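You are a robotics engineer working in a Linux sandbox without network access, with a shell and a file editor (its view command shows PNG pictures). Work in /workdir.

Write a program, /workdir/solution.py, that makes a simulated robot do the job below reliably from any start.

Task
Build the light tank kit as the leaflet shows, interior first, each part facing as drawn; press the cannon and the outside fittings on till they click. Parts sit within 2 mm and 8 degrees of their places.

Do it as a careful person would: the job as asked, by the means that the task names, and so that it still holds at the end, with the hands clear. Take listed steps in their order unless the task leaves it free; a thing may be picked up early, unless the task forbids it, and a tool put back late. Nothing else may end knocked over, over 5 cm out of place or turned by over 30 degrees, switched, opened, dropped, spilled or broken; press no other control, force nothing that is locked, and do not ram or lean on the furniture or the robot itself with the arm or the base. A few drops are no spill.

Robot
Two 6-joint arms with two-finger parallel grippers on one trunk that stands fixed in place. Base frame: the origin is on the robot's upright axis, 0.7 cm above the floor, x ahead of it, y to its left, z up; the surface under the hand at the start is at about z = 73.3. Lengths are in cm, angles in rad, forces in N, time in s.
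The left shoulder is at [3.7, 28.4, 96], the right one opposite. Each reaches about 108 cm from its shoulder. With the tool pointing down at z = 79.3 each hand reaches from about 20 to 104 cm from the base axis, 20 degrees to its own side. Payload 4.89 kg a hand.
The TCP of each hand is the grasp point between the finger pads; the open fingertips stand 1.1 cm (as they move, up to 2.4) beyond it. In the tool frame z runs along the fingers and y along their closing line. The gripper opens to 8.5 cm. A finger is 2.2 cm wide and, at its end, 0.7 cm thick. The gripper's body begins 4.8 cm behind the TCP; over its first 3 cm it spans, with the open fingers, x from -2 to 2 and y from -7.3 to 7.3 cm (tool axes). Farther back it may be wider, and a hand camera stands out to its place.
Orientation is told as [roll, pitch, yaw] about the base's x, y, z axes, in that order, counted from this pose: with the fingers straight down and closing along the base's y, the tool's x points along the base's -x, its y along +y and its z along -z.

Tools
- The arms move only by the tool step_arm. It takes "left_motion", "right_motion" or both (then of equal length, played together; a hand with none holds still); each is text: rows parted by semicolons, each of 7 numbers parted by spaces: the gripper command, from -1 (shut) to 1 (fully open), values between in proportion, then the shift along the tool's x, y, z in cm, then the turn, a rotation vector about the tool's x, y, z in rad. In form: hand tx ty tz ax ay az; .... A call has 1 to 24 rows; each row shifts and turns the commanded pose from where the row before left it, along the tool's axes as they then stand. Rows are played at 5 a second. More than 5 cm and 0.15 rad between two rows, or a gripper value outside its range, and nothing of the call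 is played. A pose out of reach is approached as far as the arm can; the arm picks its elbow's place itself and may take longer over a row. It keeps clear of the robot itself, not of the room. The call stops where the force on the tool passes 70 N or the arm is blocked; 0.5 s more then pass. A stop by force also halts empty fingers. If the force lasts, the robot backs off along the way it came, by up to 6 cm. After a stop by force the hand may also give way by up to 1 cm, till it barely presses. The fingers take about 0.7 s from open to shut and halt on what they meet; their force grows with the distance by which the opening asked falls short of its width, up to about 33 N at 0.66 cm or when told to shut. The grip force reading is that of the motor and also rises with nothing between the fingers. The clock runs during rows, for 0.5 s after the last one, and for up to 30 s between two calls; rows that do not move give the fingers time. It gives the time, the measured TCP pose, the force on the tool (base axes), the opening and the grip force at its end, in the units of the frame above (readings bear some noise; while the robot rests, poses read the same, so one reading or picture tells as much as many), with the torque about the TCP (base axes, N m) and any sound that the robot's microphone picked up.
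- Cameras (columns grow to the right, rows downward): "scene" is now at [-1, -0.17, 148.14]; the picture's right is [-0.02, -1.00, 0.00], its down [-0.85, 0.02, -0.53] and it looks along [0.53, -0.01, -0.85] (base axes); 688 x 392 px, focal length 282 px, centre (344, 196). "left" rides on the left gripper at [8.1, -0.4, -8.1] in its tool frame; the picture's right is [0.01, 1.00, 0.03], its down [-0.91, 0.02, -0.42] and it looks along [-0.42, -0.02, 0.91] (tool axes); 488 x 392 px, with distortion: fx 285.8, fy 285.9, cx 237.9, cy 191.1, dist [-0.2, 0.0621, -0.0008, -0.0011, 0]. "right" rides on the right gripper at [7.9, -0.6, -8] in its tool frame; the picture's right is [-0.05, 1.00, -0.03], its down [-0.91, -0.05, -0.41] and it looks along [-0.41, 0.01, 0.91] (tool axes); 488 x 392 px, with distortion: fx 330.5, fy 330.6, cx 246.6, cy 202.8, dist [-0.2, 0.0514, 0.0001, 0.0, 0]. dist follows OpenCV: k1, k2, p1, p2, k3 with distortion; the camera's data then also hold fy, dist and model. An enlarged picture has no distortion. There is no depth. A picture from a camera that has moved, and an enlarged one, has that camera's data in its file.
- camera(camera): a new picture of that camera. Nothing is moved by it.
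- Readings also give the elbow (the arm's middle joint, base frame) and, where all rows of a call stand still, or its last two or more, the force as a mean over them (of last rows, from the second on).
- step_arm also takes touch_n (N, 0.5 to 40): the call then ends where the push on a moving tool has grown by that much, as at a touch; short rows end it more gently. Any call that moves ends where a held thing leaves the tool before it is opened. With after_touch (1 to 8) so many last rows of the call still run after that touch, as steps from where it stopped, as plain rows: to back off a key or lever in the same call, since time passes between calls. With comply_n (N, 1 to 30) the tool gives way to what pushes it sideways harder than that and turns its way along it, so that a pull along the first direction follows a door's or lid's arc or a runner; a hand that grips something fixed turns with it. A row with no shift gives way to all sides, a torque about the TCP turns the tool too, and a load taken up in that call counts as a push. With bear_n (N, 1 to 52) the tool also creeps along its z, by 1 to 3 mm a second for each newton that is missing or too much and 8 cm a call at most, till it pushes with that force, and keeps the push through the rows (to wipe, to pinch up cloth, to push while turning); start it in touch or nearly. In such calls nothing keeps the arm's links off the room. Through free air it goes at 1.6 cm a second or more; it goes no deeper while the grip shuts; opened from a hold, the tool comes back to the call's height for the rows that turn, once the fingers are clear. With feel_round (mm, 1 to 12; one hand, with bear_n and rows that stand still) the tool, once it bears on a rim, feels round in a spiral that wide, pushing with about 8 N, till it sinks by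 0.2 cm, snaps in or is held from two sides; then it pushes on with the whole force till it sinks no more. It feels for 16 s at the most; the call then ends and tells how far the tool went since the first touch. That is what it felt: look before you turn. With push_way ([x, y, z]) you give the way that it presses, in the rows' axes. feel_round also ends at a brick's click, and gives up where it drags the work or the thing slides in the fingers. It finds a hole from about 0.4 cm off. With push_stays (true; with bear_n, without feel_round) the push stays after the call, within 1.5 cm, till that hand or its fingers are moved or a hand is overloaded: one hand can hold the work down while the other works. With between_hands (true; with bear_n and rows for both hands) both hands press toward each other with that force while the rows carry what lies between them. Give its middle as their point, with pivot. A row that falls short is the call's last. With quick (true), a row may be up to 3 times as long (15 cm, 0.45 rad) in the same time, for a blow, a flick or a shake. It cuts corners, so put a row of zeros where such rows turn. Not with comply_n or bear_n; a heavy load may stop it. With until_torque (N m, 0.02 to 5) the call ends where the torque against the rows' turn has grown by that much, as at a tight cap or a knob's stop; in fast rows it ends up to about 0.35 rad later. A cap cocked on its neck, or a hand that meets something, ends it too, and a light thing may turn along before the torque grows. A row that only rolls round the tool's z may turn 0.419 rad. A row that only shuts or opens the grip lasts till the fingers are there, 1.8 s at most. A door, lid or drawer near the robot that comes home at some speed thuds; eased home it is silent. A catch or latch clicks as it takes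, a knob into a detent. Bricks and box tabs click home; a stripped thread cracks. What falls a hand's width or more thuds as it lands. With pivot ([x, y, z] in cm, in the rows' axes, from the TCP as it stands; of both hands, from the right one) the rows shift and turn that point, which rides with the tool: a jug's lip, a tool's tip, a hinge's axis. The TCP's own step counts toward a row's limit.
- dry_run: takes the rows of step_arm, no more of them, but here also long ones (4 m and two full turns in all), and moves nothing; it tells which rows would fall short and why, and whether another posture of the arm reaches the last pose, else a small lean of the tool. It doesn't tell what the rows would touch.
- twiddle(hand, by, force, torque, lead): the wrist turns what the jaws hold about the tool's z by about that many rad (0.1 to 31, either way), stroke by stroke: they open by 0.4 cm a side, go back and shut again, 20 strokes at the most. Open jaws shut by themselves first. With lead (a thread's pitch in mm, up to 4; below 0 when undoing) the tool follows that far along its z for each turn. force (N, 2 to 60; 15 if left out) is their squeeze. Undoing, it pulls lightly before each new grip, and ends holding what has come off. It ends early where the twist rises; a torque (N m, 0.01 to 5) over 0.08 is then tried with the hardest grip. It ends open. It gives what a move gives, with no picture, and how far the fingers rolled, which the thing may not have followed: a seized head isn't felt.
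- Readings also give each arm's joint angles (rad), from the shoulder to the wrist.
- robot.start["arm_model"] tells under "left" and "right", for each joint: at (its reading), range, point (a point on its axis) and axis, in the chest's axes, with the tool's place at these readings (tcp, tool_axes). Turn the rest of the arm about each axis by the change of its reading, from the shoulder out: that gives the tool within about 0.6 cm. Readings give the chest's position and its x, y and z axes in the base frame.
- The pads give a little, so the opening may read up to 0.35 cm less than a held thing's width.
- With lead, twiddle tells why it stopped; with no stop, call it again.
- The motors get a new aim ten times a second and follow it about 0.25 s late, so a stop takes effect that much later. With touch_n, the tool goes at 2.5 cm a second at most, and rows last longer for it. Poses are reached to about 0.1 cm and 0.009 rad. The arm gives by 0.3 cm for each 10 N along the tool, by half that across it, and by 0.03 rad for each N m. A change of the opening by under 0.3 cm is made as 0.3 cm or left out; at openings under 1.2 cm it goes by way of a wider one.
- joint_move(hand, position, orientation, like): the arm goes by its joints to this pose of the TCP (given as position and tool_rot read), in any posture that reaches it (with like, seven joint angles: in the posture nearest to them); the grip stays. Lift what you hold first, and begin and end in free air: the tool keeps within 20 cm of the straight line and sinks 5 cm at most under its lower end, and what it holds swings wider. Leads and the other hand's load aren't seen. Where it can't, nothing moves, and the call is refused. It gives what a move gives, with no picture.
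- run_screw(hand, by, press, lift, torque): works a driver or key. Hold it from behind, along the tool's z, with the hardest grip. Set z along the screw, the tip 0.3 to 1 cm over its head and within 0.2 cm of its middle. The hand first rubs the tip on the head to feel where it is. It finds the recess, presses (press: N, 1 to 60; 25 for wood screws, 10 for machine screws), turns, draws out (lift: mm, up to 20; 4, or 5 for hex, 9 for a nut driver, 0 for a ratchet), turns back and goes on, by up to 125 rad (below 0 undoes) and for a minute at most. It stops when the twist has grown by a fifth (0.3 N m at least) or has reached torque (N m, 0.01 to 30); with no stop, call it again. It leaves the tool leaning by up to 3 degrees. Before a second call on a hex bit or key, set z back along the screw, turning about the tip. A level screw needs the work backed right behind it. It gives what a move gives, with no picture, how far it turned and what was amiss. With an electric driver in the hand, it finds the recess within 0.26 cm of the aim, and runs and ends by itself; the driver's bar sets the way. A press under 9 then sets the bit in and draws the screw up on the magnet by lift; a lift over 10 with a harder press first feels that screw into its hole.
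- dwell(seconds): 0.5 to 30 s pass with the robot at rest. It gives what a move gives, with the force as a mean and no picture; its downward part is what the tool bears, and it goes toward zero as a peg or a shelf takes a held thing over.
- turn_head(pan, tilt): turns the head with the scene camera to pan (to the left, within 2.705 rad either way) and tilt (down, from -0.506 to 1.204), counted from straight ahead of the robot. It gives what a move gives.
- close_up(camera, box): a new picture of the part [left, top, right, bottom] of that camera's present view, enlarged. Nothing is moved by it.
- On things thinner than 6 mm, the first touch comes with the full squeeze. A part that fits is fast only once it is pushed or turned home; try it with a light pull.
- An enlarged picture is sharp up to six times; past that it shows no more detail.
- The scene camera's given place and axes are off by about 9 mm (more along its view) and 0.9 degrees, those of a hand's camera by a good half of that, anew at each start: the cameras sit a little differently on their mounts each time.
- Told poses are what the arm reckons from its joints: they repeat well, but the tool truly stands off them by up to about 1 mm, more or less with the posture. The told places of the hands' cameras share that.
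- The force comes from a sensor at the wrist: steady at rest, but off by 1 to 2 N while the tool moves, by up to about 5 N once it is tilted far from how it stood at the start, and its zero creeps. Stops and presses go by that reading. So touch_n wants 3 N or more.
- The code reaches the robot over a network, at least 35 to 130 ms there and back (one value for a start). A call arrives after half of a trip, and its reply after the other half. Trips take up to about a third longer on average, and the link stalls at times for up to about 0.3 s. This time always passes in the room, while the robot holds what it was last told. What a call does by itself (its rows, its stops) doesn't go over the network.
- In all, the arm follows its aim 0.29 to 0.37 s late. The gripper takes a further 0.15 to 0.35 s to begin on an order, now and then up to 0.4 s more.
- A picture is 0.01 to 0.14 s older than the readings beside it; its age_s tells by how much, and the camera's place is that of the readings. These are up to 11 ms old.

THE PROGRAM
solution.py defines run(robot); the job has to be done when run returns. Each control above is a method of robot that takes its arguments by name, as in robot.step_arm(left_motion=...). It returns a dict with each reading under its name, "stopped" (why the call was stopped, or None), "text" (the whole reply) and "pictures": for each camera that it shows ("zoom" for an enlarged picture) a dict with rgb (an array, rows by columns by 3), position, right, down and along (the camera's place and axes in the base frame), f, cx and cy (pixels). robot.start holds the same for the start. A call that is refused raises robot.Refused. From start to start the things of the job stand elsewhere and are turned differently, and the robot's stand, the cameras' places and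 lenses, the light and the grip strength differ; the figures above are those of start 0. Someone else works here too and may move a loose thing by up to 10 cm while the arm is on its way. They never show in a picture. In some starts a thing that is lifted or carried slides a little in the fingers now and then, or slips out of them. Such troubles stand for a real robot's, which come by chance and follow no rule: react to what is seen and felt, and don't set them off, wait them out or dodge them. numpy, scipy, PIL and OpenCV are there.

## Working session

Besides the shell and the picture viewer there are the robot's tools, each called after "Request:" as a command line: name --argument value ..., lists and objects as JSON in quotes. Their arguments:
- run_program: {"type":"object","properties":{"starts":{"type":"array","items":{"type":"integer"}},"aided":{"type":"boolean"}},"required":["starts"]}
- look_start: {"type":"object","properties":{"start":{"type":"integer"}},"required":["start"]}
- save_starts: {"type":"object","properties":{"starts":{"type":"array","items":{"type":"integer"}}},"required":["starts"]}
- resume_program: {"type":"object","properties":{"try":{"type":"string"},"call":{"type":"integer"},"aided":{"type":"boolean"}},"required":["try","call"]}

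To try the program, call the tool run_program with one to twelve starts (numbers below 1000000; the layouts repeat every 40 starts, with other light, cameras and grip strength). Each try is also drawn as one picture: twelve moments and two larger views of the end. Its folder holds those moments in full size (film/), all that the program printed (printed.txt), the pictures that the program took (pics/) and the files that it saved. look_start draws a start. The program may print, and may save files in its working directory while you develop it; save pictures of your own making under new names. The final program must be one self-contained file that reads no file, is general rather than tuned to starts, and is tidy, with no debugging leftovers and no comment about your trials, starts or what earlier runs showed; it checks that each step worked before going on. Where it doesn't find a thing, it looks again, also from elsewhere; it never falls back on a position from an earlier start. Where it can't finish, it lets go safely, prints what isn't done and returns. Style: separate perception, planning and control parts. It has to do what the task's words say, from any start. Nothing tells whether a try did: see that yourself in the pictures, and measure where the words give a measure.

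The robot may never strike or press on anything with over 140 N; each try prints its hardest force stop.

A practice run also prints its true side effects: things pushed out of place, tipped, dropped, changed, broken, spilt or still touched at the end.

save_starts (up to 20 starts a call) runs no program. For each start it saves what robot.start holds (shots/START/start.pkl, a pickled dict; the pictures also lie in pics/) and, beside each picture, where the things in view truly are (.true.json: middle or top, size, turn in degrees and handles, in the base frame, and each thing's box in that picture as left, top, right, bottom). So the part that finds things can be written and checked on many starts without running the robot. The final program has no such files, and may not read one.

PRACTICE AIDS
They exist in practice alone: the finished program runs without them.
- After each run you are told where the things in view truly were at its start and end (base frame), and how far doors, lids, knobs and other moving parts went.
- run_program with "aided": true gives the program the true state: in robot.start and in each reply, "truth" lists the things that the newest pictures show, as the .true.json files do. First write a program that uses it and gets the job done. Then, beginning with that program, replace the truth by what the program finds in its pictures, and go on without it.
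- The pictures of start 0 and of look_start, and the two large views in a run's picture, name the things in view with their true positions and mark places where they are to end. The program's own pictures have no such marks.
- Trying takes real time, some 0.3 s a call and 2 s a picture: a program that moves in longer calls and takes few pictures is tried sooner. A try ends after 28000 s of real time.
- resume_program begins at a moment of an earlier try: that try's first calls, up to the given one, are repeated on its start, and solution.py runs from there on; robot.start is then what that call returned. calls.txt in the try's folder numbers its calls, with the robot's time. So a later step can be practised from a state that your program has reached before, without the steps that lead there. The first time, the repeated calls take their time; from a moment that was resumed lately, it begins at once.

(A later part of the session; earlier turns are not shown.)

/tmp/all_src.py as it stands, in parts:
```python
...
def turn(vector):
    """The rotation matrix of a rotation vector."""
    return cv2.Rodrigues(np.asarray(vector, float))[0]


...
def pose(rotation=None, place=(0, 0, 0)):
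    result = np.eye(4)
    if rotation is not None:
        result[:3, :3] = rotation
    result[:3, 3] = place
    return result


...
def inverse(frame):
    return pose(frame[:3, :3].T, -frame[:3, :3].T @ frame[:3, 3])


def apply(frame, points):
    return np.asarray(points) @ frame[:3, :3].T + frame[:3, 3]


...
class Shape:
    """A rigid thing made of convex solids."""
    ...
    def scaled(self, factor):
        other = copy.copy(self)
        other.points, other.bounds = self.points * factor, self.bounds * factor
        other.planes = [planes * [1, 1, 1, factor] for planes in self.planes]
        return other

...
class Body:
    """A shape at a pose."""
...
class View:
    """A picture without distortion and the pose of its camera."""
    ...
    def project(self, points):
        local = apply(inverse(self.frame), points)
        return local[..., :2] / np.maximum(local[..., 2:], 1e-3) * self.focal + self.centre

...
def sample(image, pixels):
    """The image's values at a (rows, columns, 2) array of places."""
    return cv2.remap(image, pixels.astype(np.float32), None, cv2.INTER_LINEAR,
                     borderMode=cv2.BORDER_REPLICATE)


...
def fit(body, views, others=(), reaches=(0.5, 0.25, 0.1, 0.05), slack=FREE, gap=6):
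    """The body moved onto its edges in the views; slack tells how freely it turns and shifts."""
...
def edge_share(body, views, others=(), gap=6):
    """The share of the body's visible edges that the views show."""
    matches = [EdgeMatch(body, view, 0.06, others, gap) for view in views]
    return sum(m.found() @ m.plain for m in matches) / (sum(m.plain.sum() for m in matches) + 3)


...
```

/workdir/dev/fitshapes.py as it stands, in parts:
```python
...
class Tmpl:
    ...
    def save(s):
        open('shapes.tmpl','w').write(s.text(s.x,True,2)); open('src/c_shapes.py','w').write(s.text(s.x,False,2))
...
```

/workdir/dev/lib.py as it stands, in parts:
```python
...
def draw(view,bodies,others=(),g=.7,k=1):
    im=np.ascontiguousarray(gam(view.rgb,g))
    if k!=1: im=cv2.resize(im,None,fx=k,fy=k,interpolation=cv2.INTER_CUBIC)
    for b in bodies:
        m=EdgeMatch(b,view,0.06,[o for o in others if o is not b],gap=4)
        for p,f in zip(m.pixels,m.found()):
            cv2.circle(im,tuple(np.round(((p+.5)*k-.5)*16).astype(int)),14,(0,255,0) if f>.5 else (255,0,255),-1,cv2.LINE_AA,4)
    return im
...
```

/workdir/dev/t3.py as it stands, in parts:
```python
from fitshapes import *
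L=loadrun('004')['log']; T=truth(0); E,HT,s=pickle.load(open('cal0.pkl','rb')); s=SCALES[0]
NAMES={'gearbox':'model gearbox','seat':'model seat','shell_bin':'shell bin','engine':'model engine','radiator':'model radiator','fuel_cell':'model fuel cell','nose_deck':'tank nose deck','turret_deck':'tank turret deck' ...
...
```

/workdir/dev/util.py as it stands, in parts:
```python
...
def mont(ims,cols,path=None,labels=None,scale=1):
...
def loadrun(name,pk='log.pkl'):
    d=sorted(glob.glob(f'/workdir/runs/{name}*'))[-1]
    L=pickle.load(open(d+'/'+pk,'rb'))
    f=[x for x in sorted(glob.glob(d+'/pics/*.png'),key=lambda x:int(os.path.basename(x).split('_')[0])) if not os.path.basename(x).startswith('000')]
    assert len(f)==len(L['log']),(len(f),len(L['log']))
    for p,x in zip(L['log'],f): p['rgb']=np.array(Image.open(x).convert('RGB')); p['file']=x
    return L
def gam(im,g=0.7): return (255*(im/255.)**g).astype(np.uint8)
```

```bash
cd /workdir/dev && cat src/a_geometry.py src/b_solids.py src/d_fitting.py
```

```text
"""Builds the light tank kit with two arms.

Sections: geometry, shapes, perception, planning, control and the job itself.
Lengths are in cm and angles in rad; a pose is a 4 x 4 matrix in the base frame.
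"""
import copy
import itertools
from collections import namedtuple
from dataclasses import dataclass, field

import cv2
import numpy as np
from scipy.spatial import ConvexHull
from scipy.spatial.transform import Rotation

# ======================================================================================
# Geometry
# ======================================================================================

X, Y, Z = np.eye(3)


def unit(v):
    v = np.asarray(v, float)
    return v / np.maximum(np.linalg.norm(v, axis=-1, keepdims=True), 1e-12)


def turn(vector):
    """The rotation matrix of a rotation vector."""
    return cv2.Rodrigues(np.asarray(vector, float))[0]


def turn_vector(rotation):
    return Rotation.from_matrix(rotation[:3, :3]).as_rotvec()


def turn_between(a, b):
    """The rotation vector of the shortest turn that takes direction a to direction b."""
    axis = np.cross(a, b)
    angle = np.arctan2(np.linalg.norm(axis), np.dot(a, b))
    if angle > np.pi - 1e-6:
        axis = np.cross(a, X if abs(a[0]) < 0.7 else Y)
    return unit(axis) * angle


def pose(rotation=None, place=(0, 0, 0)):
    result = np.eye(4)
    if rotation is not None:
        result[:3, :3] = rotation
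    result[:3, 3] = place
    return result


def shift(vector):
    return pose(None, vector)


def inverse(frame):
    return pose(frame[:3, :3].T, -frame[:3, :3].T @ frame[:3, 3])


def apply(frame, points):
    return np.asarray(points) @ frame[:3, :3].T + frame[:3, 3]


def turned_about(point, vector):
    """The motion that turns by a rotation vector about a point."""
    rotation = turn(vector)
    return pose(rotation, point - rotation @ point)


def heading(direction):
    return np.arctan2(direction[1], direction[0])


def wrap(angle):
    return (angle + np.pi) % (2 * np.pi) - np.pi


class Solid:
    """A convex piece in one paint: the hull of some points. Smooth ones show only sharp creases."""

    def __init__(self, paint, points, smooth=False):
        self.paint, self.smooth = paint, smooth
        self.points = np.asarray(points, float)

    def moved(self, frame):
        return Solid(self.paint, apply(frame, self.points), self.smooth)

    def at(self, x=0.0, y=0.0, z=0.0):
        return self.moved(shift([x, y, z]))

    def facets(self):
        """Face planes, and edges as (point, point, face, face)."""
        hull = ConvexHull(self.points)
        same = np.abs(hull.equations[:, None] - hull.equations[None]).max(2) < 1e-5
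        firsts, face = np.unique(same.argmax(1), return_inverse=True)
        edges = [(corners[k - 1], corners[k - 2], face[i], face[j])
                 for i, corners in enumerate(hull.simplices)
                 for k, j in enumerate(hull.neighbors[i]) if face[i] < face[j]]
        return hull.equations[firsts], np.array(edges)


class Shape:
    """A rigid thing made of convex solids."""

    CREASE, SHARP_CREASE = np.cos(np.radians([25, 62]))

    def __init__(self, solids):
        self.paints = [solid.paint for solid in solids]
        self.planes, edges, normals, limits, count = [], [], [], [], 0
        for solid in solids:
            planes, solid_edges = solid.facets()
            self.planes.append(planes)
            edges.append(solid_edges[:, :2] + count)
            normals.append(planes[solid_edges[:, 2:], :3])
            limits += [self.SHARP_CREASE if solid.smooth else self.CREASE] * len(solid_edges)
            count += len(solid.points)
        self.points = np.vstack([solid.points for solid in solids])
        self.edges = np.vstack(edges)
        self.edge_normals = np.vstack(normals)
        self.creased = (self.edge_normals[:, 0] * self.edge_normals[:, 1]).sum(1) < limits
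        self.bounds = np.array([[solid.points.min(0), solid.points.max(0)] for solid in solids])

    def scaled(self, factor):
        other = copy.copy(self)
        other.points, other.bounds = self.points * factor, self.bounds * factor
        other.planes = [planes * [1, 1, 1, factor] for planes in self.planes]
        return other

    @property
    def low(self):
        return self.bounds[:, 0].min(0)

    @property
    def high(self):
        return self.bounds[:, 1].max(0)

    @property
    def middle(self):
        return (self.low + self.high) / 2

    @property
    def radius(self):
        return np.linalg.norm(self.high - self.low) / 2

    def cast(self, eye, rays):
        """For unit rays from the eye: distance to the first hit, its solid (or -1) and normal."""
        distance = np.full(len(rays), np.inf)
        solid = np.full(len(rays), -1)
        normal = np.zeros((len(rays), 3))
        middles = self.bounds.mean(1) - eye
        radii = np.linalg.norm(self.bounds[:, 1] - self.bounds[:, 0], axis=1) / 2
        near = (middles @ rays.T) ** 2 > ((middles ** 2).sum(1) - radii ** 2)[:, None]
        for index in np.flatnonzero(near.any(1)):
            planes, which = self.planes[index], np.flatnonzero(near[index])
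            slope = planes[:, :3] @ rays[which].T + 1e-12
            along = -(planes[:, :3] @ eye + planes[:, 3])[:, None] / slope
            entries = np.where(slope < 0, along, -np.inf)
            enter = entries.max(0)
            leave = np.where(slope > 0, along, np.inf).min(0)
            hit = (enter < leave) & (enter > 0) & (enter < distance[which])
            which = which[hit]
            distance[which], solid[which] = enter[hit], index
            normal[which] = planes[entries[:, hit].argmax(0), :3]
        return distance, solid, normal

    def distance(self, points, limit):
        """How far the points are from the shape at least, up to a limit; below 0 inside it."""
        result = np.full(len(points), float(limit))
        near = ((points[None] > self.bounds[:, :1] - limit)
                & (points[None] < self.bounds[:, 1:] + limit)).all(2)
        for index in np.flatnonzero(near.any(1)):
            planes, which = self.planes[index], near[index]
            outside = (points[which] @ planes[:, :3].T + planes[:, 3]).max(1)
            result[which] = np.minimum(result[which], outside)
        return result

    def outline(self, eye, spacing, aside):
        """Points on the edges that show from the eye, their directions and how plainly they show.

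        An edge shows if the surfaces a little aside of it differ in paint, slope or depth.
        """
        start, end = self.points[self.edges[:, 0]], self.points[self.edges[:, 1]]
        facing = np.einsum('efk,ek->ef', self.edge_normals, eye - start) > 0
        shown = np.flatnonzero((facing[:, 0] != facing[:, 1]) | (self.creased & facing.all(1)))
        start, span = start[shown], (end - start)[shown]
        length = np.linalg.norm(np.cross(span, unit(start - eye)), axis=1)
        ends = np.cumsum(length)
        stops = np.arange(spacing / 2, ends[-1], spacing)
        edge = np.searchsorted(ends, stops)
        share = 1 - (ends[edge] - stops) / length[edge]
        points, tangents = start[edge] + share[:, None] * span[edge], unit(span[edge])
        across = unit(np.cross(tangents, points - eye)) * aside
        rays = unit(np.vstack([points, points + across, points - across]) - eye)
        depth, solid, normal = (a.reshape(3, len(points), *a.shape[1:]) for a in self.cast(eye, rays))
        depth = np.minimum(depth, 1e4)
        paint = np.array([self.paints.index(p) for p in self.paints] + [-1])[solid]
        plain = np.select([paint[1] != paint[2], (normal[1] * normal[2]).sum(1) < self.CREASE,
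                           np.abs(depth[1] - depth[2]) > 0.3 + 8 * aside], [1.0, 0.6, 0.3], 0.0)
        keep = (plain > 0) & (depth[0] > np.linalg.norm(points - eye, axis=1) - 0.03)
        keep &= solid[1:].max(0) >= 0
        self.sampled = self.edges[shown[edge]][keep], share[keep]  # DEV
        return points[keep], tangents[keep], plain[keep]


@dataclass(eq=False)
class Body:
    """A shape at a pose."""
    shape: Shape
    pose: np.ndarray

    @property
    def middle(self):
        return apply(self.pose, self.shape.middle)

    @property
    def points(self):
        return apply(self.pose, self.shape.points)

    def moved(self, motion):
        return Body(self.shape, motion @ self.pose)

    def cast(self, eye, rays):
        return self.shape.cast(apply(inverse(self.pose), eye), rays @ self.pose[:3, :3])

    def hides(self, eye, points):
        """Which of the points it hides from the eye."""
        reach = np.linalg.norm(points - eye, axis=1)
        return self.cast(eye, unit(points - eye))[0] < reach - 0.05

    def distance(self, points, limit):
        return self.shape.distance(apply(inverse(self.pose), points), limit)


# ======================================================================================
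# Shapes: the kit at its nominal size (x forward, z up, a part's foot at z = 0)
# ======================================================================================

SIDES = (-1, 1)


def block(paint, x, y, z):
    """A box; each extent is a (low, high) pair or a half width."""
    spans = [(-e, e) if np.isscalar(e) else e for e in (x, y, z)]
    return Solid(paint, list(itertools.product(*spans)))


def cushion(paint, x, y, z, radius):
    """A box with rounded edges."""
    corners = block(paint, x, y, z).points
    outward = np.sign(corners - corners.mean(0))
    octant = unit([d for d in itertools.product(range(4), repeat=3) if sum(d) == 3])
    return Solid(paint, (corners[:, None] + radius * outward[:, None] * (octant - 1)).reshape(-1, 3), True)


def lathe(paint, profile, axis=Z, facets=24):
    """A body of revolution from (radius, place along the axis) pairs."""
    angles = np.arange(facets) * 2 * np.pi / facets
    points = [(r * np.cos(a), r * np.sin(a), h) for r, h in profile for a in angles]
    return Solid(paint, points, True).moved(pose(turn(turn_between(Z, axis))))


def rod(paint, radius, low, high, axis=Z, facets=24):
    return lathe(paint, [(radius, low), (radius, high)], axis, facets)


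def wedge(paint, section, y):
    """A section in x and z, drawn out along y."""
    return Solid(paint, [(a, b, c) for a, c in section for b in ((-y, y) if np.isscalar(y) else y)])


# ======================================================================================
# Perception: fitting shapes to the edges in pictures
# ======================================================================================

def camera_frame(picture):
    """The camera pose that a picture's data tell."""
    u, _, vt = np.linalg.svd(np.column_stack([picture['right'], picture['down'], picture['along']]))
    return pose(u @ vt, picture['position'])


class View:
    """A picture without distortion and the pose of its camera."""

    def __init__(self, picture, mount_error=None, blockers=()):
        self.told = camera_frame(picture)
        self.frame = self.told if mount_error is None else self.told @ mount_error
        self.focal = picture['f']
        self.centre = np.array([picture['cx'], picture['cy']]) - 0.5
        self.rgb = np.asarray(picture['rgb'], np.float32)
        self.size = np.array(self.rgb.shape[1::-1])
        self.tones = cv2.GaussianBlur(self.rgb, (0, 0), 0.9)
        self.grain = max(np.median(np.linalg.norm(np.diff(self.tones[::4], axis=1), axis=2)), 0.5)
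        self.blockers = list(blockers)

    @property
    def eye(self):
        return self.frame[:3, 3]

    def project(self, points):
        local = apply(inverse(self.frame), points)
        return local[..., :2] / np.maximum(local[..., 2:], 1e-3) * self.focal + self.centre

    def rays(self, pixels):
        flat = (np.asarray(pixels, float) - self.centre) / self.focal
        return unit(np.concatenate([flat, np.ones_like(flat[..., :1])], -1)) @ self.frame[:3, :3].T

    def on_level(self, pixels, level):
        """Where the pixels' rays meet a level plane."""
        rays = self.rays(pixels)
        return self.eye + rays * (level - self.eye[2]) / np.minimum(rays[..., 2:], -1e-3)

    def shows(self, pixels, margin=2):
        return ((pixels >= margin) & (pixels <= self.size - 1 - margin)).all(-1)

    def pixels_per_cm(self, point):
        return self.focal / max(apply(inverse(self.frame), point)[2], 1.0)

    def hidden(self, points, others):
        result = np.zeros(len(points), bool)
        for other in (*others, *self.blockers):
            result |= other.hides(self.eye, points)
        return result


def sample(image, pixels):
    """The image's values at a (rows, columns, 2) array of places."""
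    return cv2.remap(image, pixels.astype(np.float32), None, cv2.INTER_LINEAR,
                     borderMode=cv2.BORDER_REPLICATE)


class EdgeMatch:
    """The picture's edges that run beside a body's edges, within some reach (cm).

    For each of the body's edge points it holds a few offsets (pixels) with their strengths,
    and the gradient of the offset by the point's place.
    """

    CHOICES = 5

    def __init__(self, body, view, reach, others=(), gap=6):
        self.scale = view.pixels_per_cm(body.middle)
        eye = apply(inverse(body.pose), view.eye)
        points, tangents, plain = body.shape.outline(eye, gap / self.scale, 1.5 / self.scale)
        points, tangents = apply(body.pose, points), tangents @ body.pose[:3, :3].T
        keep = view.shows(view.project(points), 4)
        keep[keep] = ~view.hidden(points[keep], others)
        self.sampled = [a[keep] for a in body.shape.sampled]  # DEV
        self.points, self.plain = points[keep], plain[keep]
        self.pixels = view.project(self.points)
        along = unit(view.project(self.points + 0.01 * tangents[keep]) - self.pixels)
        self.normals = along[:, ::-1] * [1, -1]
        local = apply(inverse(view.frame), self.points)
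        depthwise = -(self.normals * local[:, :2]).sum(1) / local[:, 2]
        self.gradients = (np.column_stack([self.normals, depthwise]) * view.focal
                          / local[:, 2:]) @ view.frame[:3, :3].T
        self.reach = max(reach * self.scale, 3.0)
        self.offsets = self.strengths = np.zeros((0, self.CHOICES))
        if len(self.points):
            self._scan(view, along)

    def _scan(self, view, along):
        steps = np.arange(-np.ceil(self.reach) - 2, np.ceil(self.reach) + 3)
        line = self.pixels[:, None] + steps[:, None] * self.normals[:, None]
        before, middle, after = (sample(view.tones, line + k * along[:, None]) for k in (-2, 0, 2))
        mean = (before + middle + after) / 3
        rise = np.linalg.norm(mean[:, 2:] - mean[:, :-2], axis=2) / 2
        drift = np.linalg.norm(after - before, axis=2)[:, 2:-2] / 4
        left, peak, right = rise[:, :-2], rise[:, 1:-1], rise[:, 2:]
        clear = np.maximum(peak - 1.5 * drift - view.grain, 0)
        strength = clear / (clear + 2 * view.grain) * ((peak > left) & (peak >= right))
        offset = steps[2:-2] + 0.5 * (right - left) / np.maximum(2 * peak - left - right, 1e-6)
        best = np.argsort(-strength * (2 * self.reach - np.abs(steps[2:-2])), axis=1)[:, :self.CHOICES]
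        self.strengths = np.take_along_axis(strength, best, 1)
        self.offsets = np.take_along_axis(np.where(strength > 0, offset, 0), best, 1)

    def motion_slopes(self, pivot):
        """How the edge points move across their edges as the body turns about a pivot and shifts."""
        return np.hstack([np.cross(self.points - pivot, self.gradients), self.gradients])

    def found(self, within=0.025):
        """For each edge point, how surely the picture has an edge there (0 to 1)."""
        width = max(within * self.scale, 1.0)
        near = np.exp(-0.5 * (self.offsets / width) ** 2)
        return (np.minimum(self.strengths * 2.5, 1) * near).max(1, initial=0)


def solve_edges(matches, slopes, stiffness, rest):
    """The step of the parameters that lays the edges on the picture's, and its information matrix.

    Each point is drawn to the nearby edges through a window that narrows; springs of the
    given stiffness draw the step toward rest.
    """
    slopes = np.vstack(slopes)
    offsets = np.vstack([m.offsets for m in matches])
    strengths = np.vstack([m.strengths for m in matches])
    plain = np.concatenate([m.plain for m in matches])
    reach = np.concatenate([np.full(len(m.plain), m.reach) for m in matches])
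    step = np.zeros(slopes.shape[1])
    for share in (0.5, 0.5, 0.4, 0.3, 0.25, 0.2, 0.2):
        window = np.maximum(share * reach, 0.9)
        weights = strengths * np.exp(-0.5 * ((offsets - (slopes @ step)[:, None]) / window[:, None]) ** 2)
        total = weights.sum(1) + 1e-9
        aims = (weights * offsets).sum(1) / total
        weighted = slopes.T * (plain * total / (total + 0.15) / window ** 2)
        information = weighted @ slopes + stiffness
        step = np.linalg.solve(information, weighted @ aims + stiffness @ rest)
    return step, information


FREE = np.array([0.2, 0.2, 0.3, 1.0, 1.0, 0.5])
LEVEL = np.array([0.001, 0.001, 0.3, 1.0, 1.0, 0.5])


def fit(body, views, others=(), reaches=(0.5, 0.25, 0.1, 0.05), slack=FREE, gap=6):
    """The body moved onto its edges in the views; slack tells how freely it turns and shifts."""
    first, stiffness = body, np.diag(1 / np.square(slack))
    for reach in reaches:
        matches = [EdgeMatch(body, view, reach, others, gap) for view in views]
        pivot = body.middle
        rest = np.r_[turn_vector(first.pose @ inverse(body.pose)), first.middle - pivot]
        step, _ = solve_edges(matches, [m.motion_slopes(pivot) for m in matches], stiffness, rest)
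        body = body.moved(shift(step[3:]) @ turned_about(pivot, step[:3]))
    return body


def edge_share(body, views, others=(), gap=6):
    """The share of the body's visible edges that the views show."""
    matches = [EdgeMatch(body, view, 0.06, others, gap) for view in views]
    return sum(m.found() @ m.plain for m in matches) / (sum(m.plain.sum() for m in matches) + 3)


def fit_with_mounts(body, views_by_camera, errors, reaches, looseness=(0.012, 0.7)):
    """Fits a level body, its size and the cameras' errors on their mounts, all at once.

    Returns the body and the errors; the views' frames are corrected in place.
    """
    cameras, errors = list(views_by_camera), dict(errors)
    slack = np.r_[0.0003, 0.0003, 1, 5, 5, 5, 0.1, np.tile(np.repeat(looseness, 3) / 8, len(cameras))]
    for reach in reaches:
        matches, slopes, pivot = [], [], body.middle
        rest = np.zeros(len(slack))
        rest[:3] = turn_between(body.pose[:3, 2], Z)
        for index, camera in enumerate(cameras):
            columns = slice(7 + 6 * index, 13 + 6 * index)
            rest[columns] = -np.r_[turn_vector(errors[camera]), errors[camera][:3, 3]]
            for view in views_by_camera[camera]:
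                view.frame = view.told @ errors[camera]
                match = EdgeMatch(body, view, reach)
                rows = np.zeros((len(match.points), len(slack)))
                rows[:, :6] = match.motion_slopes(pivot)
                rows[:, 6] = ((match.points - pivot) * match.gradients).sum(1)
                rows[:, columns] = -match.motion_slopes(view.eye) @ np.kron(np.eye(2), view.frame[:3, :3])
                matches.append(match)
                slopes.append(rows)
        step, _ = solve_edges(matches, slopes, np.diag(1 / slack ** 2), rest)
        grown = Body(body.shape.scaled(1 + step[6]), body.pose)
        body = grown.moved(shift(step[3:6]) @ turned_about(pivot, step[:3]) @ shift(pivot - grown.middle))
        for camera, change in zip(cameras, step[7:].reshape(-1, 6)):
            errors[camera] = errors[camera] @ pose(turn(change[:3]), change[3:])
            for view in views_by_camera[camera]:
                view.frame = view.told @ errors[camera]
    return body, errors
```

```bash
cd /workdir/dev && cat src/c_shapes.py; cat lib.py util.py
```

```text
def peg(x, y, z, paint='green'):
    return lathe(paint, [(0.25, 0), (0.25, 0.38), (0.1, 0.6)], facets=12).at(x, y, z)


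def hull_solids():
    top, floor = 4.4, 1.69
    solids = [block('primer', 10.55, 3.54, (1.0, floor)),
              wedge('green', [(11.2, 1.0), (11.2, top), (12.38, 3.03)], 4.61)]
    for side in SIDES:
        solids += [block('green', (side * 10.55, side * 11.2), 4.61, (1.0, top)),
                   block('green', 10.55, (side * 3.54, side * 4.61), (1.0, top)),
                   block('lining', (side * 10.55, side * (10.55 - 0.005)), 3.54, (floor, top)),
                   block('lining', 10.55, (side * 3.54, side * (3.54 - 0.005)), (floor, top)),
                   block('green', 11.79, (side * 4.61, side * 6.8), (4.05, top)),
                   wedge('track', [(-8.8, 0), (8.8, 0), (11.6, 2.2), (11.4, 3.6), (-11.4, 3.6), (-11.6, 2.2)],
                         (side * 4.8, side * 6.6))]
        solids += [peg(x, side * 4.1, top) for x in (-8.56, -3.21, 2.39, 8.3)]
        solids += [peg(x, side * 5.8, top) for x in (-8.91, -7.11, 1.09, 3.7)]
        solids += [peg(x, side * y, floor - 0.05, 'steel') for x, y in (
            (-9.3, 0.8), (-7.31, 1.2), (-3.71, 1.15), (1.49, 0.9), (5.49, 0.7), (8.68, 1.0))]
    return solids


def gearbox_solids():
    return [block('blue', 1.3, 1.7, (0, 2.02)), rod('blue', 1.2, -1.7, 1.7, Y).at(z=2.2),
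            *(rod('steel', 1.29, -0.08, 0.08, Y).at(y=y, z=2.2) for y in (-1.2, 0, 1.2))]


def seat_solids():
    return [block('iron', 1.2, 1.3, (0, 1.4)),
            cushion('leather', (-0.67, 1.2), 1.2, (1.4, 2.1), 0.26),
            cushion('leather', (-1.2, -0.6), 1.2, (1.4, 3.7), 0.26)]


def shell_bin_solids():
    shell = lathe('brass', [(0.33, 2.1), (0.33, 2.89), (0.05, 3.7)], facets=12)
    return [block('lining', 1.7, 1.6, (0, 2.1)),
            *(shell.at(x, y) for x in (-1.2, -0.4, 0.4, 1.2) for y in (-1.1, 0, 1.1))]


def engine_solids():
    solids = [block('grey', 2.4, 1.7, (0, 2.4)), rod('black', 0.8, 3.38, 3.8),
              rod('black', 0.51, 2.4, 3.38, facets=12)]
    for side in SIDES:
        solids.append(cushion('grey', 2.2, (side * 0.52, side * 1.68), (2.4, 3.55), 0.2))
        pipe = lathe('iron', [(0.03, 1.6), (0.13, 1.8), (0.13, 2.7), (0.03, 2.9)], facets=12)
        solids += [pipe.at(x, side * 1.78) for x in (-1.6, -0.5, 0.5, 1.6)]
    return solids


def radiator_solids():
    return [block('black', 0.7, 1.8, (0, 3.5)), rod('brass', 0.3, 3.5, 3.75),
            *(block('steel', 0.75, 0.045, (0.5, 3.1)).at(y=0.3 * k) for k in range(-5, 6))]


def fuel_cell_solids():
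    return [block('red', 0.8, 1.8, (0, 3.4)), rod('black', 0.35, 3.4, 3.7),
            *(block('steel', 0.82, 0.125, (0, 3.42)).at(y=side * 1.1) for side in SIDES)]


def rails(x):
    return [block('green', x, (side * 3.5, side * 4.7), (0, 1.2)) for side in SIDES]


def nose_deck_solids():
    plate = wedge('green', [(-2.9, 1.2), (-2.9, 1.8), (1.99, 1.8), (2.9, 1.2)], 4.7)
    lamp = lathe('glass', [(0.37, 2.9), (0.32, 3.02), (0.15, 3.12)], X, 12)
    return [plate, *rails(2.9), block('green', (2.3, 2.9), 3.5, (0, 1.2)), peg(0.5, 2.9, 1.8),
            *(lamp.at(y=side * 3.6, z=0.68) for side in SIDES),
            *(block('iron', 0.22, (-4.0, -2.08), (1.8, 1.94)).at(x=-0.07 + 0.6 * k) for k in range(4))]


def turret_deck_solids():
    return [block('green', 2.9, 4.7, (1.2, 1.8)), *rails(2.9),
            rod('steel', 2.7, 1.8, 1.81, facets=48), *(peg(side * 1.4, 0, 1.8) for side in SIDES)]


def grille_deck_solids():
    solids = [block('green', 2.6, 4.7, (1.2, 1.8)), *rails(2.6)]
    for side in SIDES:
        span = (side * 0.6, side * 3.8)
        solids.append(block('black', 2.0, span, (1.8, 1.81)))
        solids += [block('green', 0.08, span, (1.8, 1.94)).at(x=0.403 * k) for k in range(-5, 6)]
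    return solids


def exhaust_deck_solids():
    plate = wedge('green', [(-2.65, 1.2), (-2.15, 1.8), (2.65, 1.8), (2.65, 1.2)], 4.7)
    spoke = block('steel', 1.7, 0.075, (1.8, 1.9))
    return [plate, *rails(2.65), block('green', (-2.65, -2.05), 3.5, (0, 1.2)),
            rod('black', 1.7, 1.8, 1.81, facets=36).at(x=0.25),
            *(spoke.moved(pose(turn(Z * k * np.pi / 6), (0.25, 0, 0))) for k in range(6)),
            *(rod('rust', 0.45, -1.45, 1.75, X).at(y=side * 3.2, z=2.1) for side in SIDES)]


def turret_solids():
    corners = [(x, side * y) for side in SIDES
               for x, y in ((-3.02, 1.78), (-2.08, 2.75), (1.72, 2.75), (3.02, 1.58))]
    return [Solid('green', [(x, y, z) for x, y in corners for z in (0.7, 2.64)]),
            block('green', 2.53, 1.82, (0, 0.7)), block('green', (2.0, 5.43), 1.39, (0, 0.56)),
            peg(-0.95, 0.92, 2.7), peg(0.85, -1.68, 2.7), peg(1.94, -1.68, 2.7),
            *(peg(4.24, side * 0.65, 0.56) for side in SIDES)]


def cannon_solids():
    barrel = [rod('tan', 0.45, 1.15, 1.85, X), rod('green', 0.26, 1.85, 7.85, X),
              rod('iron', 0.31, 7.85, 8.45, X)]
    return [block('tan', 1.15, 1.3, (0, 1.8)), *(piece.at(z=1.12) for piece in barrel)]


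def cupola_solids():
    return [lathe('green', [(1.35, 0), (1.35, 1.11), (1.05, 1.45), (0.5, 1.6)], facets=36)]


def searchlight_solids():
    return [block('black', 1.1, 0.6, (0, 0.8)),
            lathe('black', [(0.5, -0.9), (0.7, -0.5), (0.7, 0.92)], X).at(z=1.4),
            lathe('glass', [(0.6, 0.92), (0.3, 1.04)], X).at(z=1.4)]


def hatch_solids():
    return [lathe('tan', [(1.05, 0), (1.05, 0.91), (0.8, 1.2), (0.4, 1.3)], facets=36)]


def crate_solids():
    return [block('ochre', 2.23, 0.92, (0, 1.53)),
            *(block('iron', 0.16, 0.98, (0.8, 1.57)).at(x=side * 1.2) for side in SIDES)]


def drum_solids():
    return [block('iron', 1.6, 0.8, (0, 0.8)), rod('orange', 0.85, -1.8, 1.8, X).at(z=1.6)]


import re,sys
from util import *
def source(*pre): return ''.join(open(f).read() for f in sorted(glob.glob('/workdir/dev/src/*.py')) if not pre or os.path.basename(f)[0] in pre)
open('/tmp/all_src.py','w').write(source())
exec(compile(source(),'/tmp/all_src.py','exec'))
SCALES=np.load('/workdir/dev/scales.npy')*1.004
np.set_printoptions(suppress=True,precision=3,linewidth=170)
def draw(view,bodies,others=(),g=.7,k=1):
    im=np.ascontiguousarray(gam(view.rgb,g))
    if k!=1: im=cv2.resize(im,None,fx=k,fy=k,interpolation=cv2.INTER_CUBIC)
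    for b in bodies:
        m=EdgeMatch(b,view,0.06,[o for o in others if o is not b],gap=4)
        for p,f in zip(m.pixels,m.found()):
            cv2.circle(im,tuple(np.round(((p+.5)*k-.5)*16).astype(int)),14,(0,255,0) if f>.5 else (255,0,255),-1,cv2.LINE_AA,4)
    return im
def truepose(t,shape): 
    R=turn(Z*np.radians(t['yaw'])); return pose(R,np.array(t['centre'])-R@shape.middle)
import pickle, json, numpy as np, cv2, glob, os
from PIL import Image
def truth(i):
    T={}
    for c in ['scene','left','right']:
        for t in json.load(open(f'/workdir/shots/{i}/pics/000_{c}.true.json'))['things']: T[t['name']]=t
    return T
def start(i): return pickle.load(open(f'/workdir/shots/{i}/start.pkl','rb'))
def mont(ims,cols,path=None,labels=None,scale=1):
    h=max(i.shape[0] for i in ims); w=max(i.shape[1] for i in ims)
    rows=(len(ims)+cols-1)//cols
    M=np.zeros((rows*h,cols*w,3),np.uint8)
    for k,im in enumerate(ims):
        if im.ndim==2: im=np.dstack([im]*3)
        im=np.ascontiguousarray(np.clip(im,0,255).astype(np.uint8))
        if labels: 
            cv2.putText(im,str(labels[k]),(3,14),0,0.45,(0,0,0),3);cv2.putText(im,str(labels[k]),(3,14),0,0.45,(255,255,0),1)
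        M[k//cols*h:k//cols*h+im.shape[0],k%cols*w:k%cols*w+im.shape[1]]=im
    if scale!=1: M=cv2.resize(M,None,fx=scale,fy=scale,interpolation=cv2.INTER_AREA if scale<1 else cv2.INTER_CUBIC)
    if path: Image.fromarray(M).save(path)
    return M
def loadrun(name,pk='log.pkl'):
    d=sorted(glob.glob(f'/workdir/runs/{name}*'))[-1]
    L=pickle.load(open(d+'/'+pk,'rb'))
    f=[x for x in sorted(glob.glob(d+'/pics/*.png'),key=lambda x:int(os.path.basename(x).split('_')[0])) if not os.path.basename(x).startswith('000')]
    assert len(f)==len(L['log']),(len(f),len(L['log']))
    for p,x in zip(L['log'],f): p['rgb']=np.array(Image.open(x).convert('RGB')); p['file']=x
    return L
def gam(im,g=0.7): return (255*(im/255.)**g).astype(np.uint8)
```

```bash
cd /workdir/dev && cat base0.py exp1.py; python3 -c "
from util import *
L=loadrun('006')
print([ (i,p['tag']) for i,p in enumerate(L['log'])])
ims=[p for p in L['log'] if 'under' in p['tag']]
mont([gam(p['rgb'],.6) for p in ims],3,'v/under.png',[p['tag'] for p in ims],scale=0.75)
"
```

```text
import numpy as np, cv2, pickle, time
from scipy.spatial.transform import Rotation as Rot
DOWN=np.diag([-1.,1,-1])
def pose(R=None,p=(0,0,0)):
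    T=np.eye(4)
    if R is not None: T[:3,:3]=R
    T[:3,3]=p; return T
def rv(v): return Rot.from_rotvec(v).as_matrix()
def rz(a): return rv([0,0,a])
def ry(a): return rv([0,a,0])
def rx(a): return rv([a,0,0])
inv=np.linalg.inv
def campose(p):
    R=np.c_[p['right'],p['down'],p['along']]; u,_,vt=np.linalg.svd(R)
    return pose(u@vt,p['position'])
def ik(side,T):
    s=1 if side=='left' else -1
    z=T[:3,2]; W=T[:3,3]-24.2*z; d=W-np.array([6,42*s,96.]); r=np.hypot(d[0],d[1])
    if r<15: return None
    az=np.arctan2(d[1],d[0])+s*np.arcsin(13.4/r)
    u=np.array([np.cos(az),np.sin(az),0]); v=np.array([-u[1],u[0],0])
    w=np.cross(z,v); w/=np.linalg.norm(w)
    P=d-10*w; a,b=P@u,P[2]; c=(a*a+b*b-42.5**2-39.2**2)/(2*42.5*39.2)
    if abs(c)>0.995: return None
    roll=np.arctan2(np.cross(w,-T[:3,0])@-z,w@-T[:3,0])
    return az,np.arccos(c),roll
class Bot:
    def __init__(s,robot):
        s.r=robot; s.last=robot.start; s.grip={'left':1,'right':1}; s.log=[]
        s.mount={k:inv(s.T(k))@campose(robot.start['pictures'][k]) for k in ('left','right')}
    def T(s,k): return pose(Rot.from_euler('xyz',s.last[k+'_tool_rot']).as_matrix()@DOWN,s.last[k+'_position'])
    def rows(s,k,rows,**kw):
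        for i in range(0,len(rows),24):
            s.last=s.r.step_arm(**{k+'_motion':';'.join(' '.join('%.4f'%x for x in r) for r in rows[i:i+24])},**kw)
            if s.last['stopped']: print('STOP',s.last['stopped']); break
        return s.last
    def go(s,k,*goals,step=4.,turn=.14,rest=2,**kw):
        A=s.T(k); rows=[]
        for B in goals:
            def split(T):
                z=T[:3,2]; ax=np.cross([0,0,-1.],z); n=np.linalg.norm(ax)
                t=ax/max(n,1e-9)*np.arctan2(n,-z[2]); M=rv(-t)@T[:3,:3]@DOWN
                yaw=np.arctan2(M[1,0],M[0,0]); q=ik(k,T)
                if q: yaw+=2*np.pi*round((q[0]+q[2]-yaw)/(2*np.pi))
                return t,yaw
            (ta,ya),(tb,yb)=split(A),split(B)
            n=int(np.ceil(max(np.linalg.norm(B[:3,3]-A[:3,3])/step,(abs(yb-ya)+np.linalg.norm(tb-ta))/turn,1e-6)))
            P=A
            for i in range(1,n+1):
                f=i/n; Q=pose(rv(ta+(tb-ta)*f)@rz(ya+(yb-ya)*f)@DOWN,A[:3,3]+(B[:3,3]-A[:3,3])*f)
                D=inv(P)@Q; rows.append([s.grip[k],*D[:3,3],*Rot.from_matrix(D[:3,:3]).as_rotvec()]); P=Q
            A=B
        rows+=[[s.grip[k],0,0,0,0,0,0]]*rest
        return s.rows(k,rows,**kw)
    def jaws(s,k,w):
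        s.grip[k]=float(np.clip(w/8.5*2-1,-1,1)); return s.rows(k,[[s.grip[k],0,0,0,0,0,0]]*3)
    def zoom(s,k,pt,rad,tag):
        p0=s.r.start['pictures'][k]
        C=campose(p0) if k=='scene' else s.T(k)@s.mount[k]
        q=(inv(C)@np.r_[pt,1])[:3]; x=q[:2]/q[2]; r2=x@x
        d=p0.get('dist',[0,0]); g=1+d[0]*r2+d[1]*r2*r2
        u,v=x*g*p0['f']+[p0['cx'],p0['cy']]; h=max(rad/q[2]*p0['f'],33); H,W=p0['rgb'].shape[:2]; w=h*W/H
        box=[int(max(0,u-w)),int(max(0,v-h)),int(min(W,u+w)),int(min(H,v+h))]
        try: p=s.r.close_up(camera=k,box=box)['pictures']['zoom']
        except s.r.Refused as e: print('refused',e,box); return
        p=dict(p,tag=tag,cam=k,box=box,tool=None if k=='scene' else s.T(k),opening=s.last.get(k+'_opening')); s.log.append(p); return p
    def full(s,k,tag):
        p=s.r.camera(camera=k)['pictures'][k]
        p=dict(p,tag=tag,cam=k,tool=None if k=='scene' else s.T(k),opening=s.last.get(k+'_opening')); s.log.append(p); return p
    def viewpose(s,k,pt,yaw,obl,dist,up=0.15):
        "obl: angle of the sight line from the vertical"
        R=rz(yaw)@ry(-(obl-(0.425-up)))@DOWN
        ray=R@s.mount[k][:3,:3]@np.array([0,-np.sin(up),np.cos(up)])
        return pose(R,np.array(pt)-dist*ray-R@s.mount[k][:3,3])
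    def save(s,name='log.pkl'):
        for p in s.log: p.pop('rgb',None)
        pickle.dump(dict(log=s.log,mount=s.mount,truth=s.r.start.get('truth')),open(name,'wb'))
def tip(w): return 1.1+np.sqrt(5.75**2-(3.7-(8.5-w)/2)**2)-4.4
def run(robot):
    np.set_printoptions(suppress=True,precision=3,linewidth=170)
    b=Bot(robot); s=1.051
    home={'left':pose(DOWN,[40,30,110]),'right':pose(DOWN,[40,-30,110])}
    for k in home: b.go(k,home[k])
    # name, seat, closing axis, width, tip z
    PL=[('gearbox',(8.7,0,1.65),Y,3.4,1.8),('seat',(5.5,0,1.65),Y,2.6,.7),('shell_bin',(1.5,0,1.65),Y,3.2,1.2),('engine',(-3.7,0,1.65),Y,3.4,1.6),('radiator',(-7.3,0,1.65),Y,3.6,2.),('fuel_cell',(-9.3,0,1.65),Y,3.6,2.),
        ('nose_deck',(8.3,0,4.4),X,5.8,.5),('turret_deck',(2.4,0,4.4),X,5.8,1.4),('grille_deck',(-3.2,0,4.4),X,5.2,1.4),('exhaust_deck',(-8.55,0,4.4),X,5.3,.9),
        ('turret',(2.4-.4,0,6.2),Y,5.6,1.2),('cannon',(2+4.24,0,6.8),Y,2.6,.5),('cupola',(2-.95,.92,8.9),Y,2.7,.3),('searchlight',(2+1.4,-1.68,8.9),Y,1.4,.3),('hatch',(8.8,2.9,6.2),X,2.1,.25),('crate',(2.4,5.8,4.4),X,4.4,.4)]
    def say(t,k,r,ref=None):
        extra=[l for l in r['text'].split('\n') if not l.startswith(('left_','right_','chest','head','clock','left joints','right joints'))]
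        print(' ',t,np.array(r[k+'_position'])-(0 if ref is None else ref[:3,3]),r[k+'_contact_force'],r[k+'_wrist_torque'],r[k+'_opening'],r[k+'_grasp_force'],extra)
    for n,seat,ax,w,tz in PL:
        P=np.array(PO[n][0]); k='left' if P[1,3]>0 else 'right'; o='right' if k=='left' else 'left'; w*=s
        goal=np.array(HT)@shift(np.array(seat)*s); best=None
        for sg in (1,-1):
            G=pose(np.c_[np.cross(sg*ax,-Z),sg*ax,-Z],[0,0,tz*s+tip(w)])
            c=max(abs(ik(k,P@G)[2]),abs(ik(k,goal@G)[2])+.5)
            if best is None or c<best[0]: best=c,G
        G=best[1]; print(n,k); up=lambda T,h: shift([0,0,h])@T
        b.grip[k]=(w+.9)/4.25-1
        b.go(k,up(P@G,14),up(P@G,4)); b.zoom(k,P[:3,3]+[0,0,1],max(w,3),n+':pre')
        say('down',k,b.go(k,P@G,step=1,touch_n=8),P@G)
        say('shut',k,b.jaws(k,0),P@G)
        say('lift',k,b.go(k,up(P@G,2),up(P@G,14),step=2),P@G)
        if n in('turret','seat','cannon','nose_deck','searchlight','cupola','turret_deck'):
            sg=1 if k=='left' else -1
            A=pose(rz(-sg*1.2)@ry(-1.05)@DOWN,[48,sg*6,108]); b.go(k,up(P@G,25),A); c=apply(b.T(k)@inverse(G),[0,0,0])
            b.go(o,b.viewpose(o,c,sg*1.2,1.55,26,up=-.05)); b.zoom(o,c,max(w,2.5),n+':under'); b.go(o,home[o]); b.go(k,up(goal@G,25))
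        b.go(k,up(goal@G,10),up(goal@G,1.5)); say('hover',k,b.go(k,up(goal@G,1.0)),goal@G)
        b.zoom(k,apply(b.T(k)@inverse(G),[0,0,1.2]),max(w,2.5),n+':hover')
        say('touch',k,b.go(k,up(goal@G,-.3),step=.15,touch_n=6,rest=0),goal@G)
        if n in('cannon','cupola','searchlight','hatch','crate','turret'):
            for f in (15,30,45): say('bear%d'%f,k,b.rows(k,[[-1,0,0,0,0,0,0]]*5,bear_n=f),goal@G)
        say('open',k,b.jaws(k,w+.6),goal@G)
        b.go(k,up(goal@G,10)); b.zoom(k,goal[:3,3]+[0,0,1],max(w,3)+1,n+':done')
        print('  ',[t for t in b.r.camera(camera='scene')['truth'] if n.replace('_',' ') in t['name'] or 'hull' in t['name']],goal[:3,3]); b.log.append(dict(tag='scene'))
        b.go(k,home[k])
    b.save()
[(0, 'gearbox:pre'), (1, 'gearbox:hover'), (2, 'gearbox:done'), (3, 'scene'), (4, 'seat:pre'), (5, 'seat:under'), (6, 'seat:hover'), (7, 'seat:done'), (8, 'scene'), (9, 'shell_bin:pre'), (10, 'shell_bin:hover'), (11, 'shell_bin:done'), (12, 'scene'), (13, 'engine:pre'), (14, 'engine:hover'), (15, 'engine:done'), (16, 'scene'), (17, 'radiator:pre'), (18, 'radiator:hover'), (19, 'radiator:done'), (20, 'scene'), (21, 'fuel_cell:pre'), (22, 'fuel_cell:hover'), (23, 'fuel_cell:done'), (24, 'scene'), (25, 'nose_deck:pre'), (26, 'nose_deck:under'), (27, 'nose_deck:hover'), (28, 'nose_deck:done'), (29, 'scene'), (30, 'turret_deck:pre'), (31, 'turret_deck:under'), (32, 'turret_deck:hover'), (33, 'turret_deck:done'), (34, 'scene'), (35, 'grille_deck:pre'), (36, 'grille_deck:hover'), (37, 'grille_deck:done'), (38, 'scene'), (39, 'exhaust_deck:pre'), (40, 'exhaust_deck:hover'), (41, 'exhaust_deck:done'), (42, 'scene'), (43, 'turret:pre'), (44, 'turret:under'), (45, 'turret:hover'), (46, 'turret:done'), (47, 'scene'), (48, 'cannon:pre'), (49, 'cannon:under'),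 (50, 'cannon:hover'), (51, 'cannon:done'), (52, 'scene'), (53, 'cupola:pre'), (54, 'cupola:under'), (55, 'cupola:hover'), (56, 'cupola:done'), (57, 'scene'), (58, 'searchlight:pre'), (59, 'searchlight:under'), (60, 'searchlight:hover'), (61, 'searchlight:done'), (62, 'scene'), (63, 'hatch:pre'), (64, 'hatch:hover'), (65, 'hatch:done'), (66, 'scene'), (67, 'crate:pre'), (68, 'crate:hover'), (69, 'crate:done'), (70, 'scene')]
```

View /workdir/dev/v/under.png

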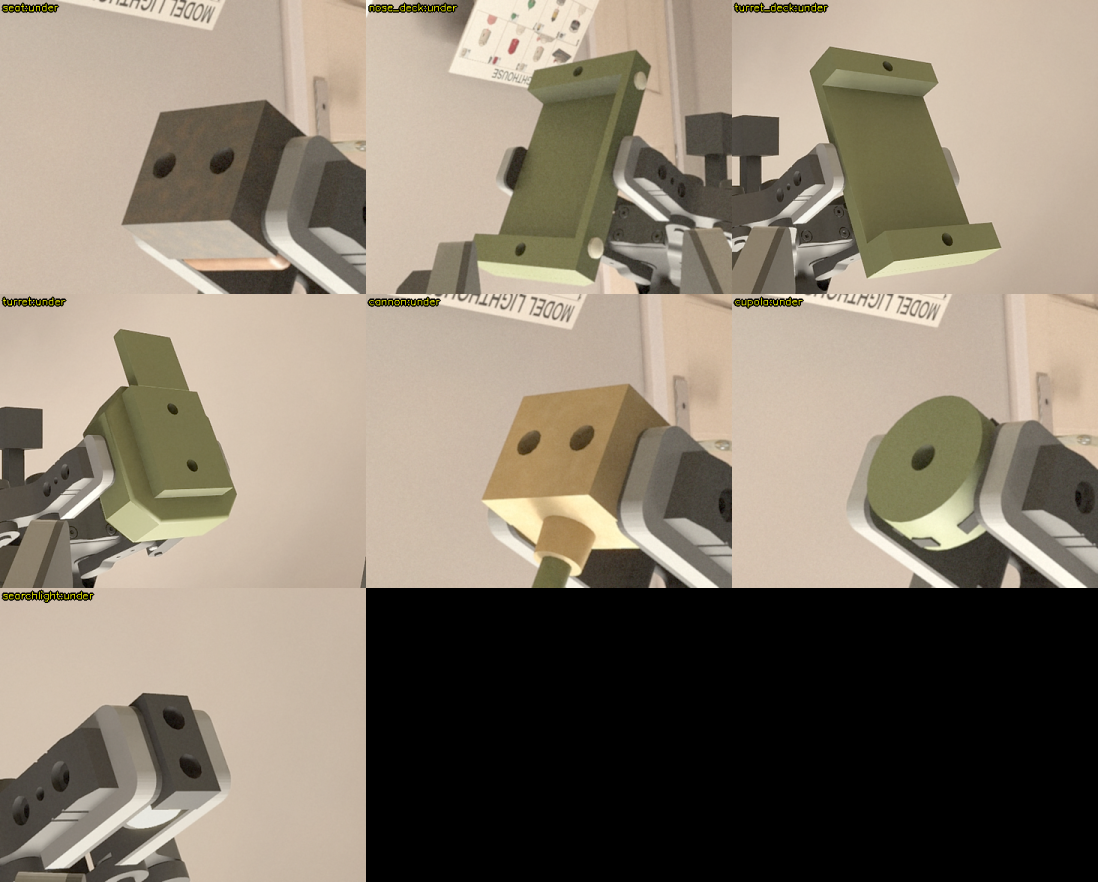

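```bash
cd /workdir/dev && cat > t4.py <<'E'
from lib import *
L=loadrun('006'); errors,H,s=pickle.load(open('cal0.pkl','rb'))
def tip(w): return 1.1+np.sqrt(5.75**2-(3.7-(8.5-w)/2)**2)-4.4
DOWN=np.diag([-1.,1,-1])
ims=[]
for n,ax,w,tz in (('turret',Y,5.6,1.2),('cannon',Y,2.6,.5),('searchlight',Y,1.4,.3),('seat',Y,2.6,.7)):
    p=[q for q in L['log'] if q['tag']==n+':under'][0]; v=View(p,errors[p['cam']])
    sg=-1 if p['cam']=='left' else 1
    A=pose(turn(-Z*sg*1.2)@turn(-Y*1.05)@DOWN,[48,sg*6,108]); sh=Shape(globals()[n+'_solids']()).scaled(s)
    best=None
    for g in (1,-1):
        G=pose(np.c_[np.cross(g*ax,-Z),g*ax,-Z],[0,0,tz*s+tip(w*s)])
        b=fit(Body(sh,A@inverse(G)),[v]); e=edge_share(b,[v])
        if best is None or e>best[0]: best=e,b,G
    e,b,G=best; print(n,e,(inverse(A@inverse(G))@b.pose)[:3,3])
    xs=np.arange(-3.5,6,.02); ys=np.arange(-3,3,.02)
    P=np.stack([*np.meshgrid(xs,ys),np.zeros((len(ys),len(xs)))],-1)*s
    im=gam(sample(v.rgb,v.project(apply(b.pose,P))),.6).copy()
    for x in range(-3,6): cv2.line(im,(int((x+3.5)*50),0),(int((x+3.5)*50),300),(255,0,0) if x==0 else (0,0,255))
    for y in range(-2,3): cv2.line(im,(0,int((y+3)*50)),(500,int((y+3)*50)),(255,0,0) if y==0 else (0,0,255))
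    ims+=[draw(v,[b]),im]
mont(ims,2,'v/a.png')
E
python3 t4.py
```

```text
turret 0.6556665819193929 [-0.062 -0.129 -0.13 ]
cannon 0.7434070776837512 [-0.39   0.095 -0.229]
searchlight 0.5433887101569032 [-0.024  0.005  0.288]
seat 0.7302645986436725 [-0.     0.011 -0.042]
```

View /workdir/dev/v/a.png

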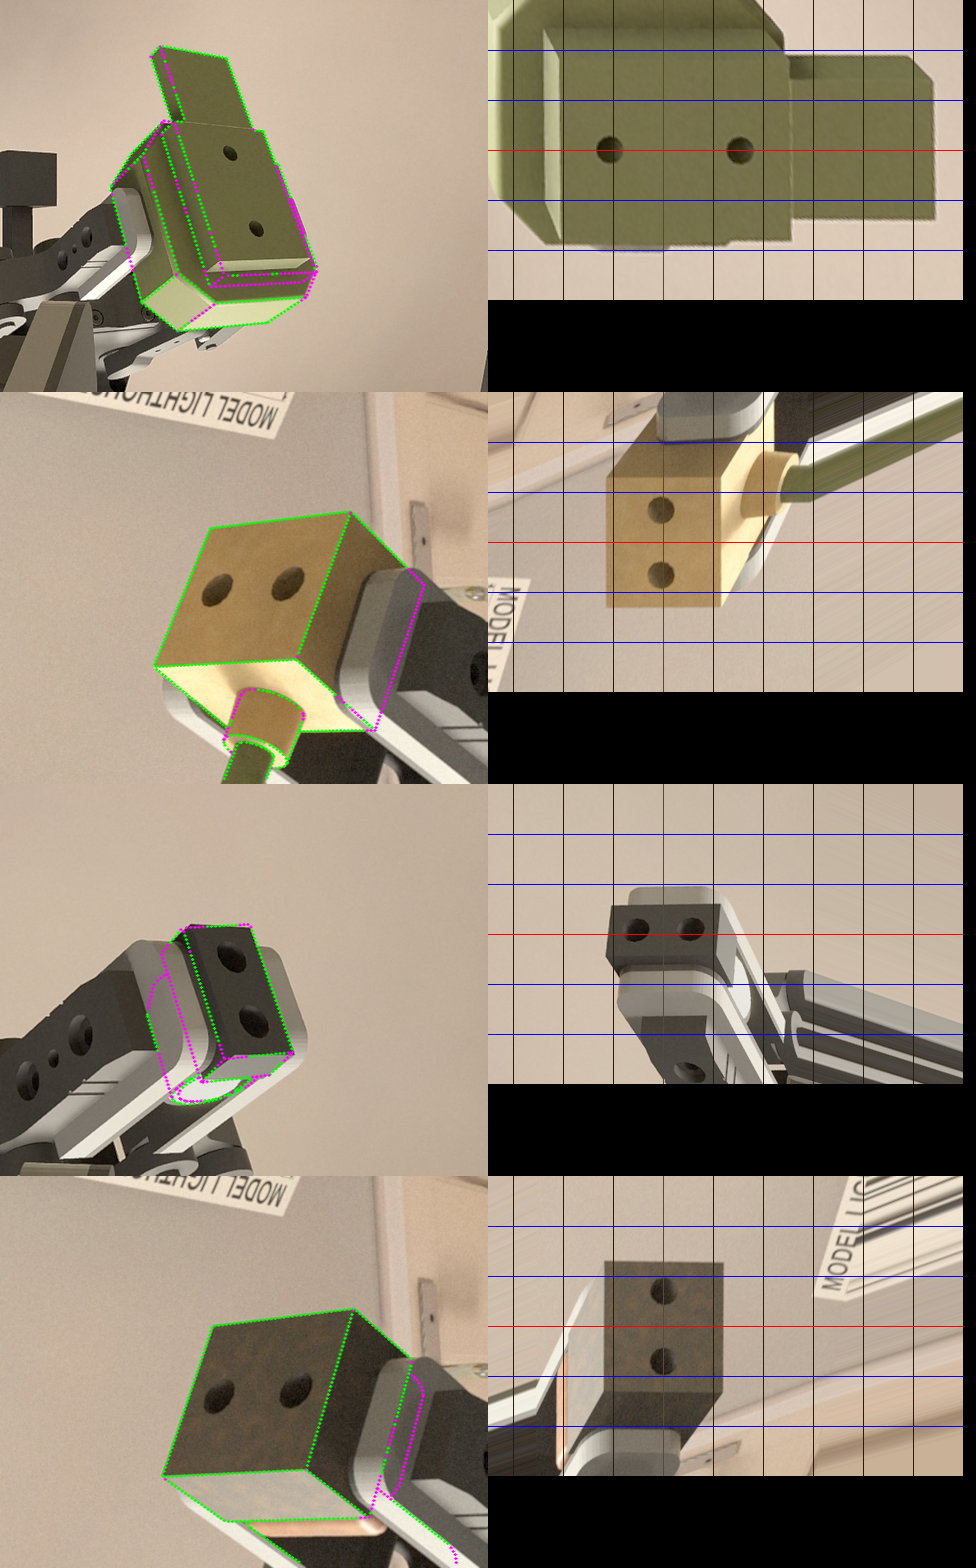

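```bash
cd /workdir/dev && python3 -c "
from util import *
L=loadrun('006')
g=lambda t:[p for p in L['log'] if p['tag']==t][0]
a=gam(g('turret:under')['rgb'],.6)[30:350,80:340]
Image.fromarray(cv2.resize(a,None,fx=3,fy=3,interpolation=cv2.INTER_CUBIC)).save('v/b.png')
ims=[p for p in L['log'] if 'hover' in p['tag']]
mont([gam(p['rgb'],.7) for p in ims],4,'v/a.png',[p['tag'] for p in ims],scale=0.8)
"
```

```text
(no output)
```

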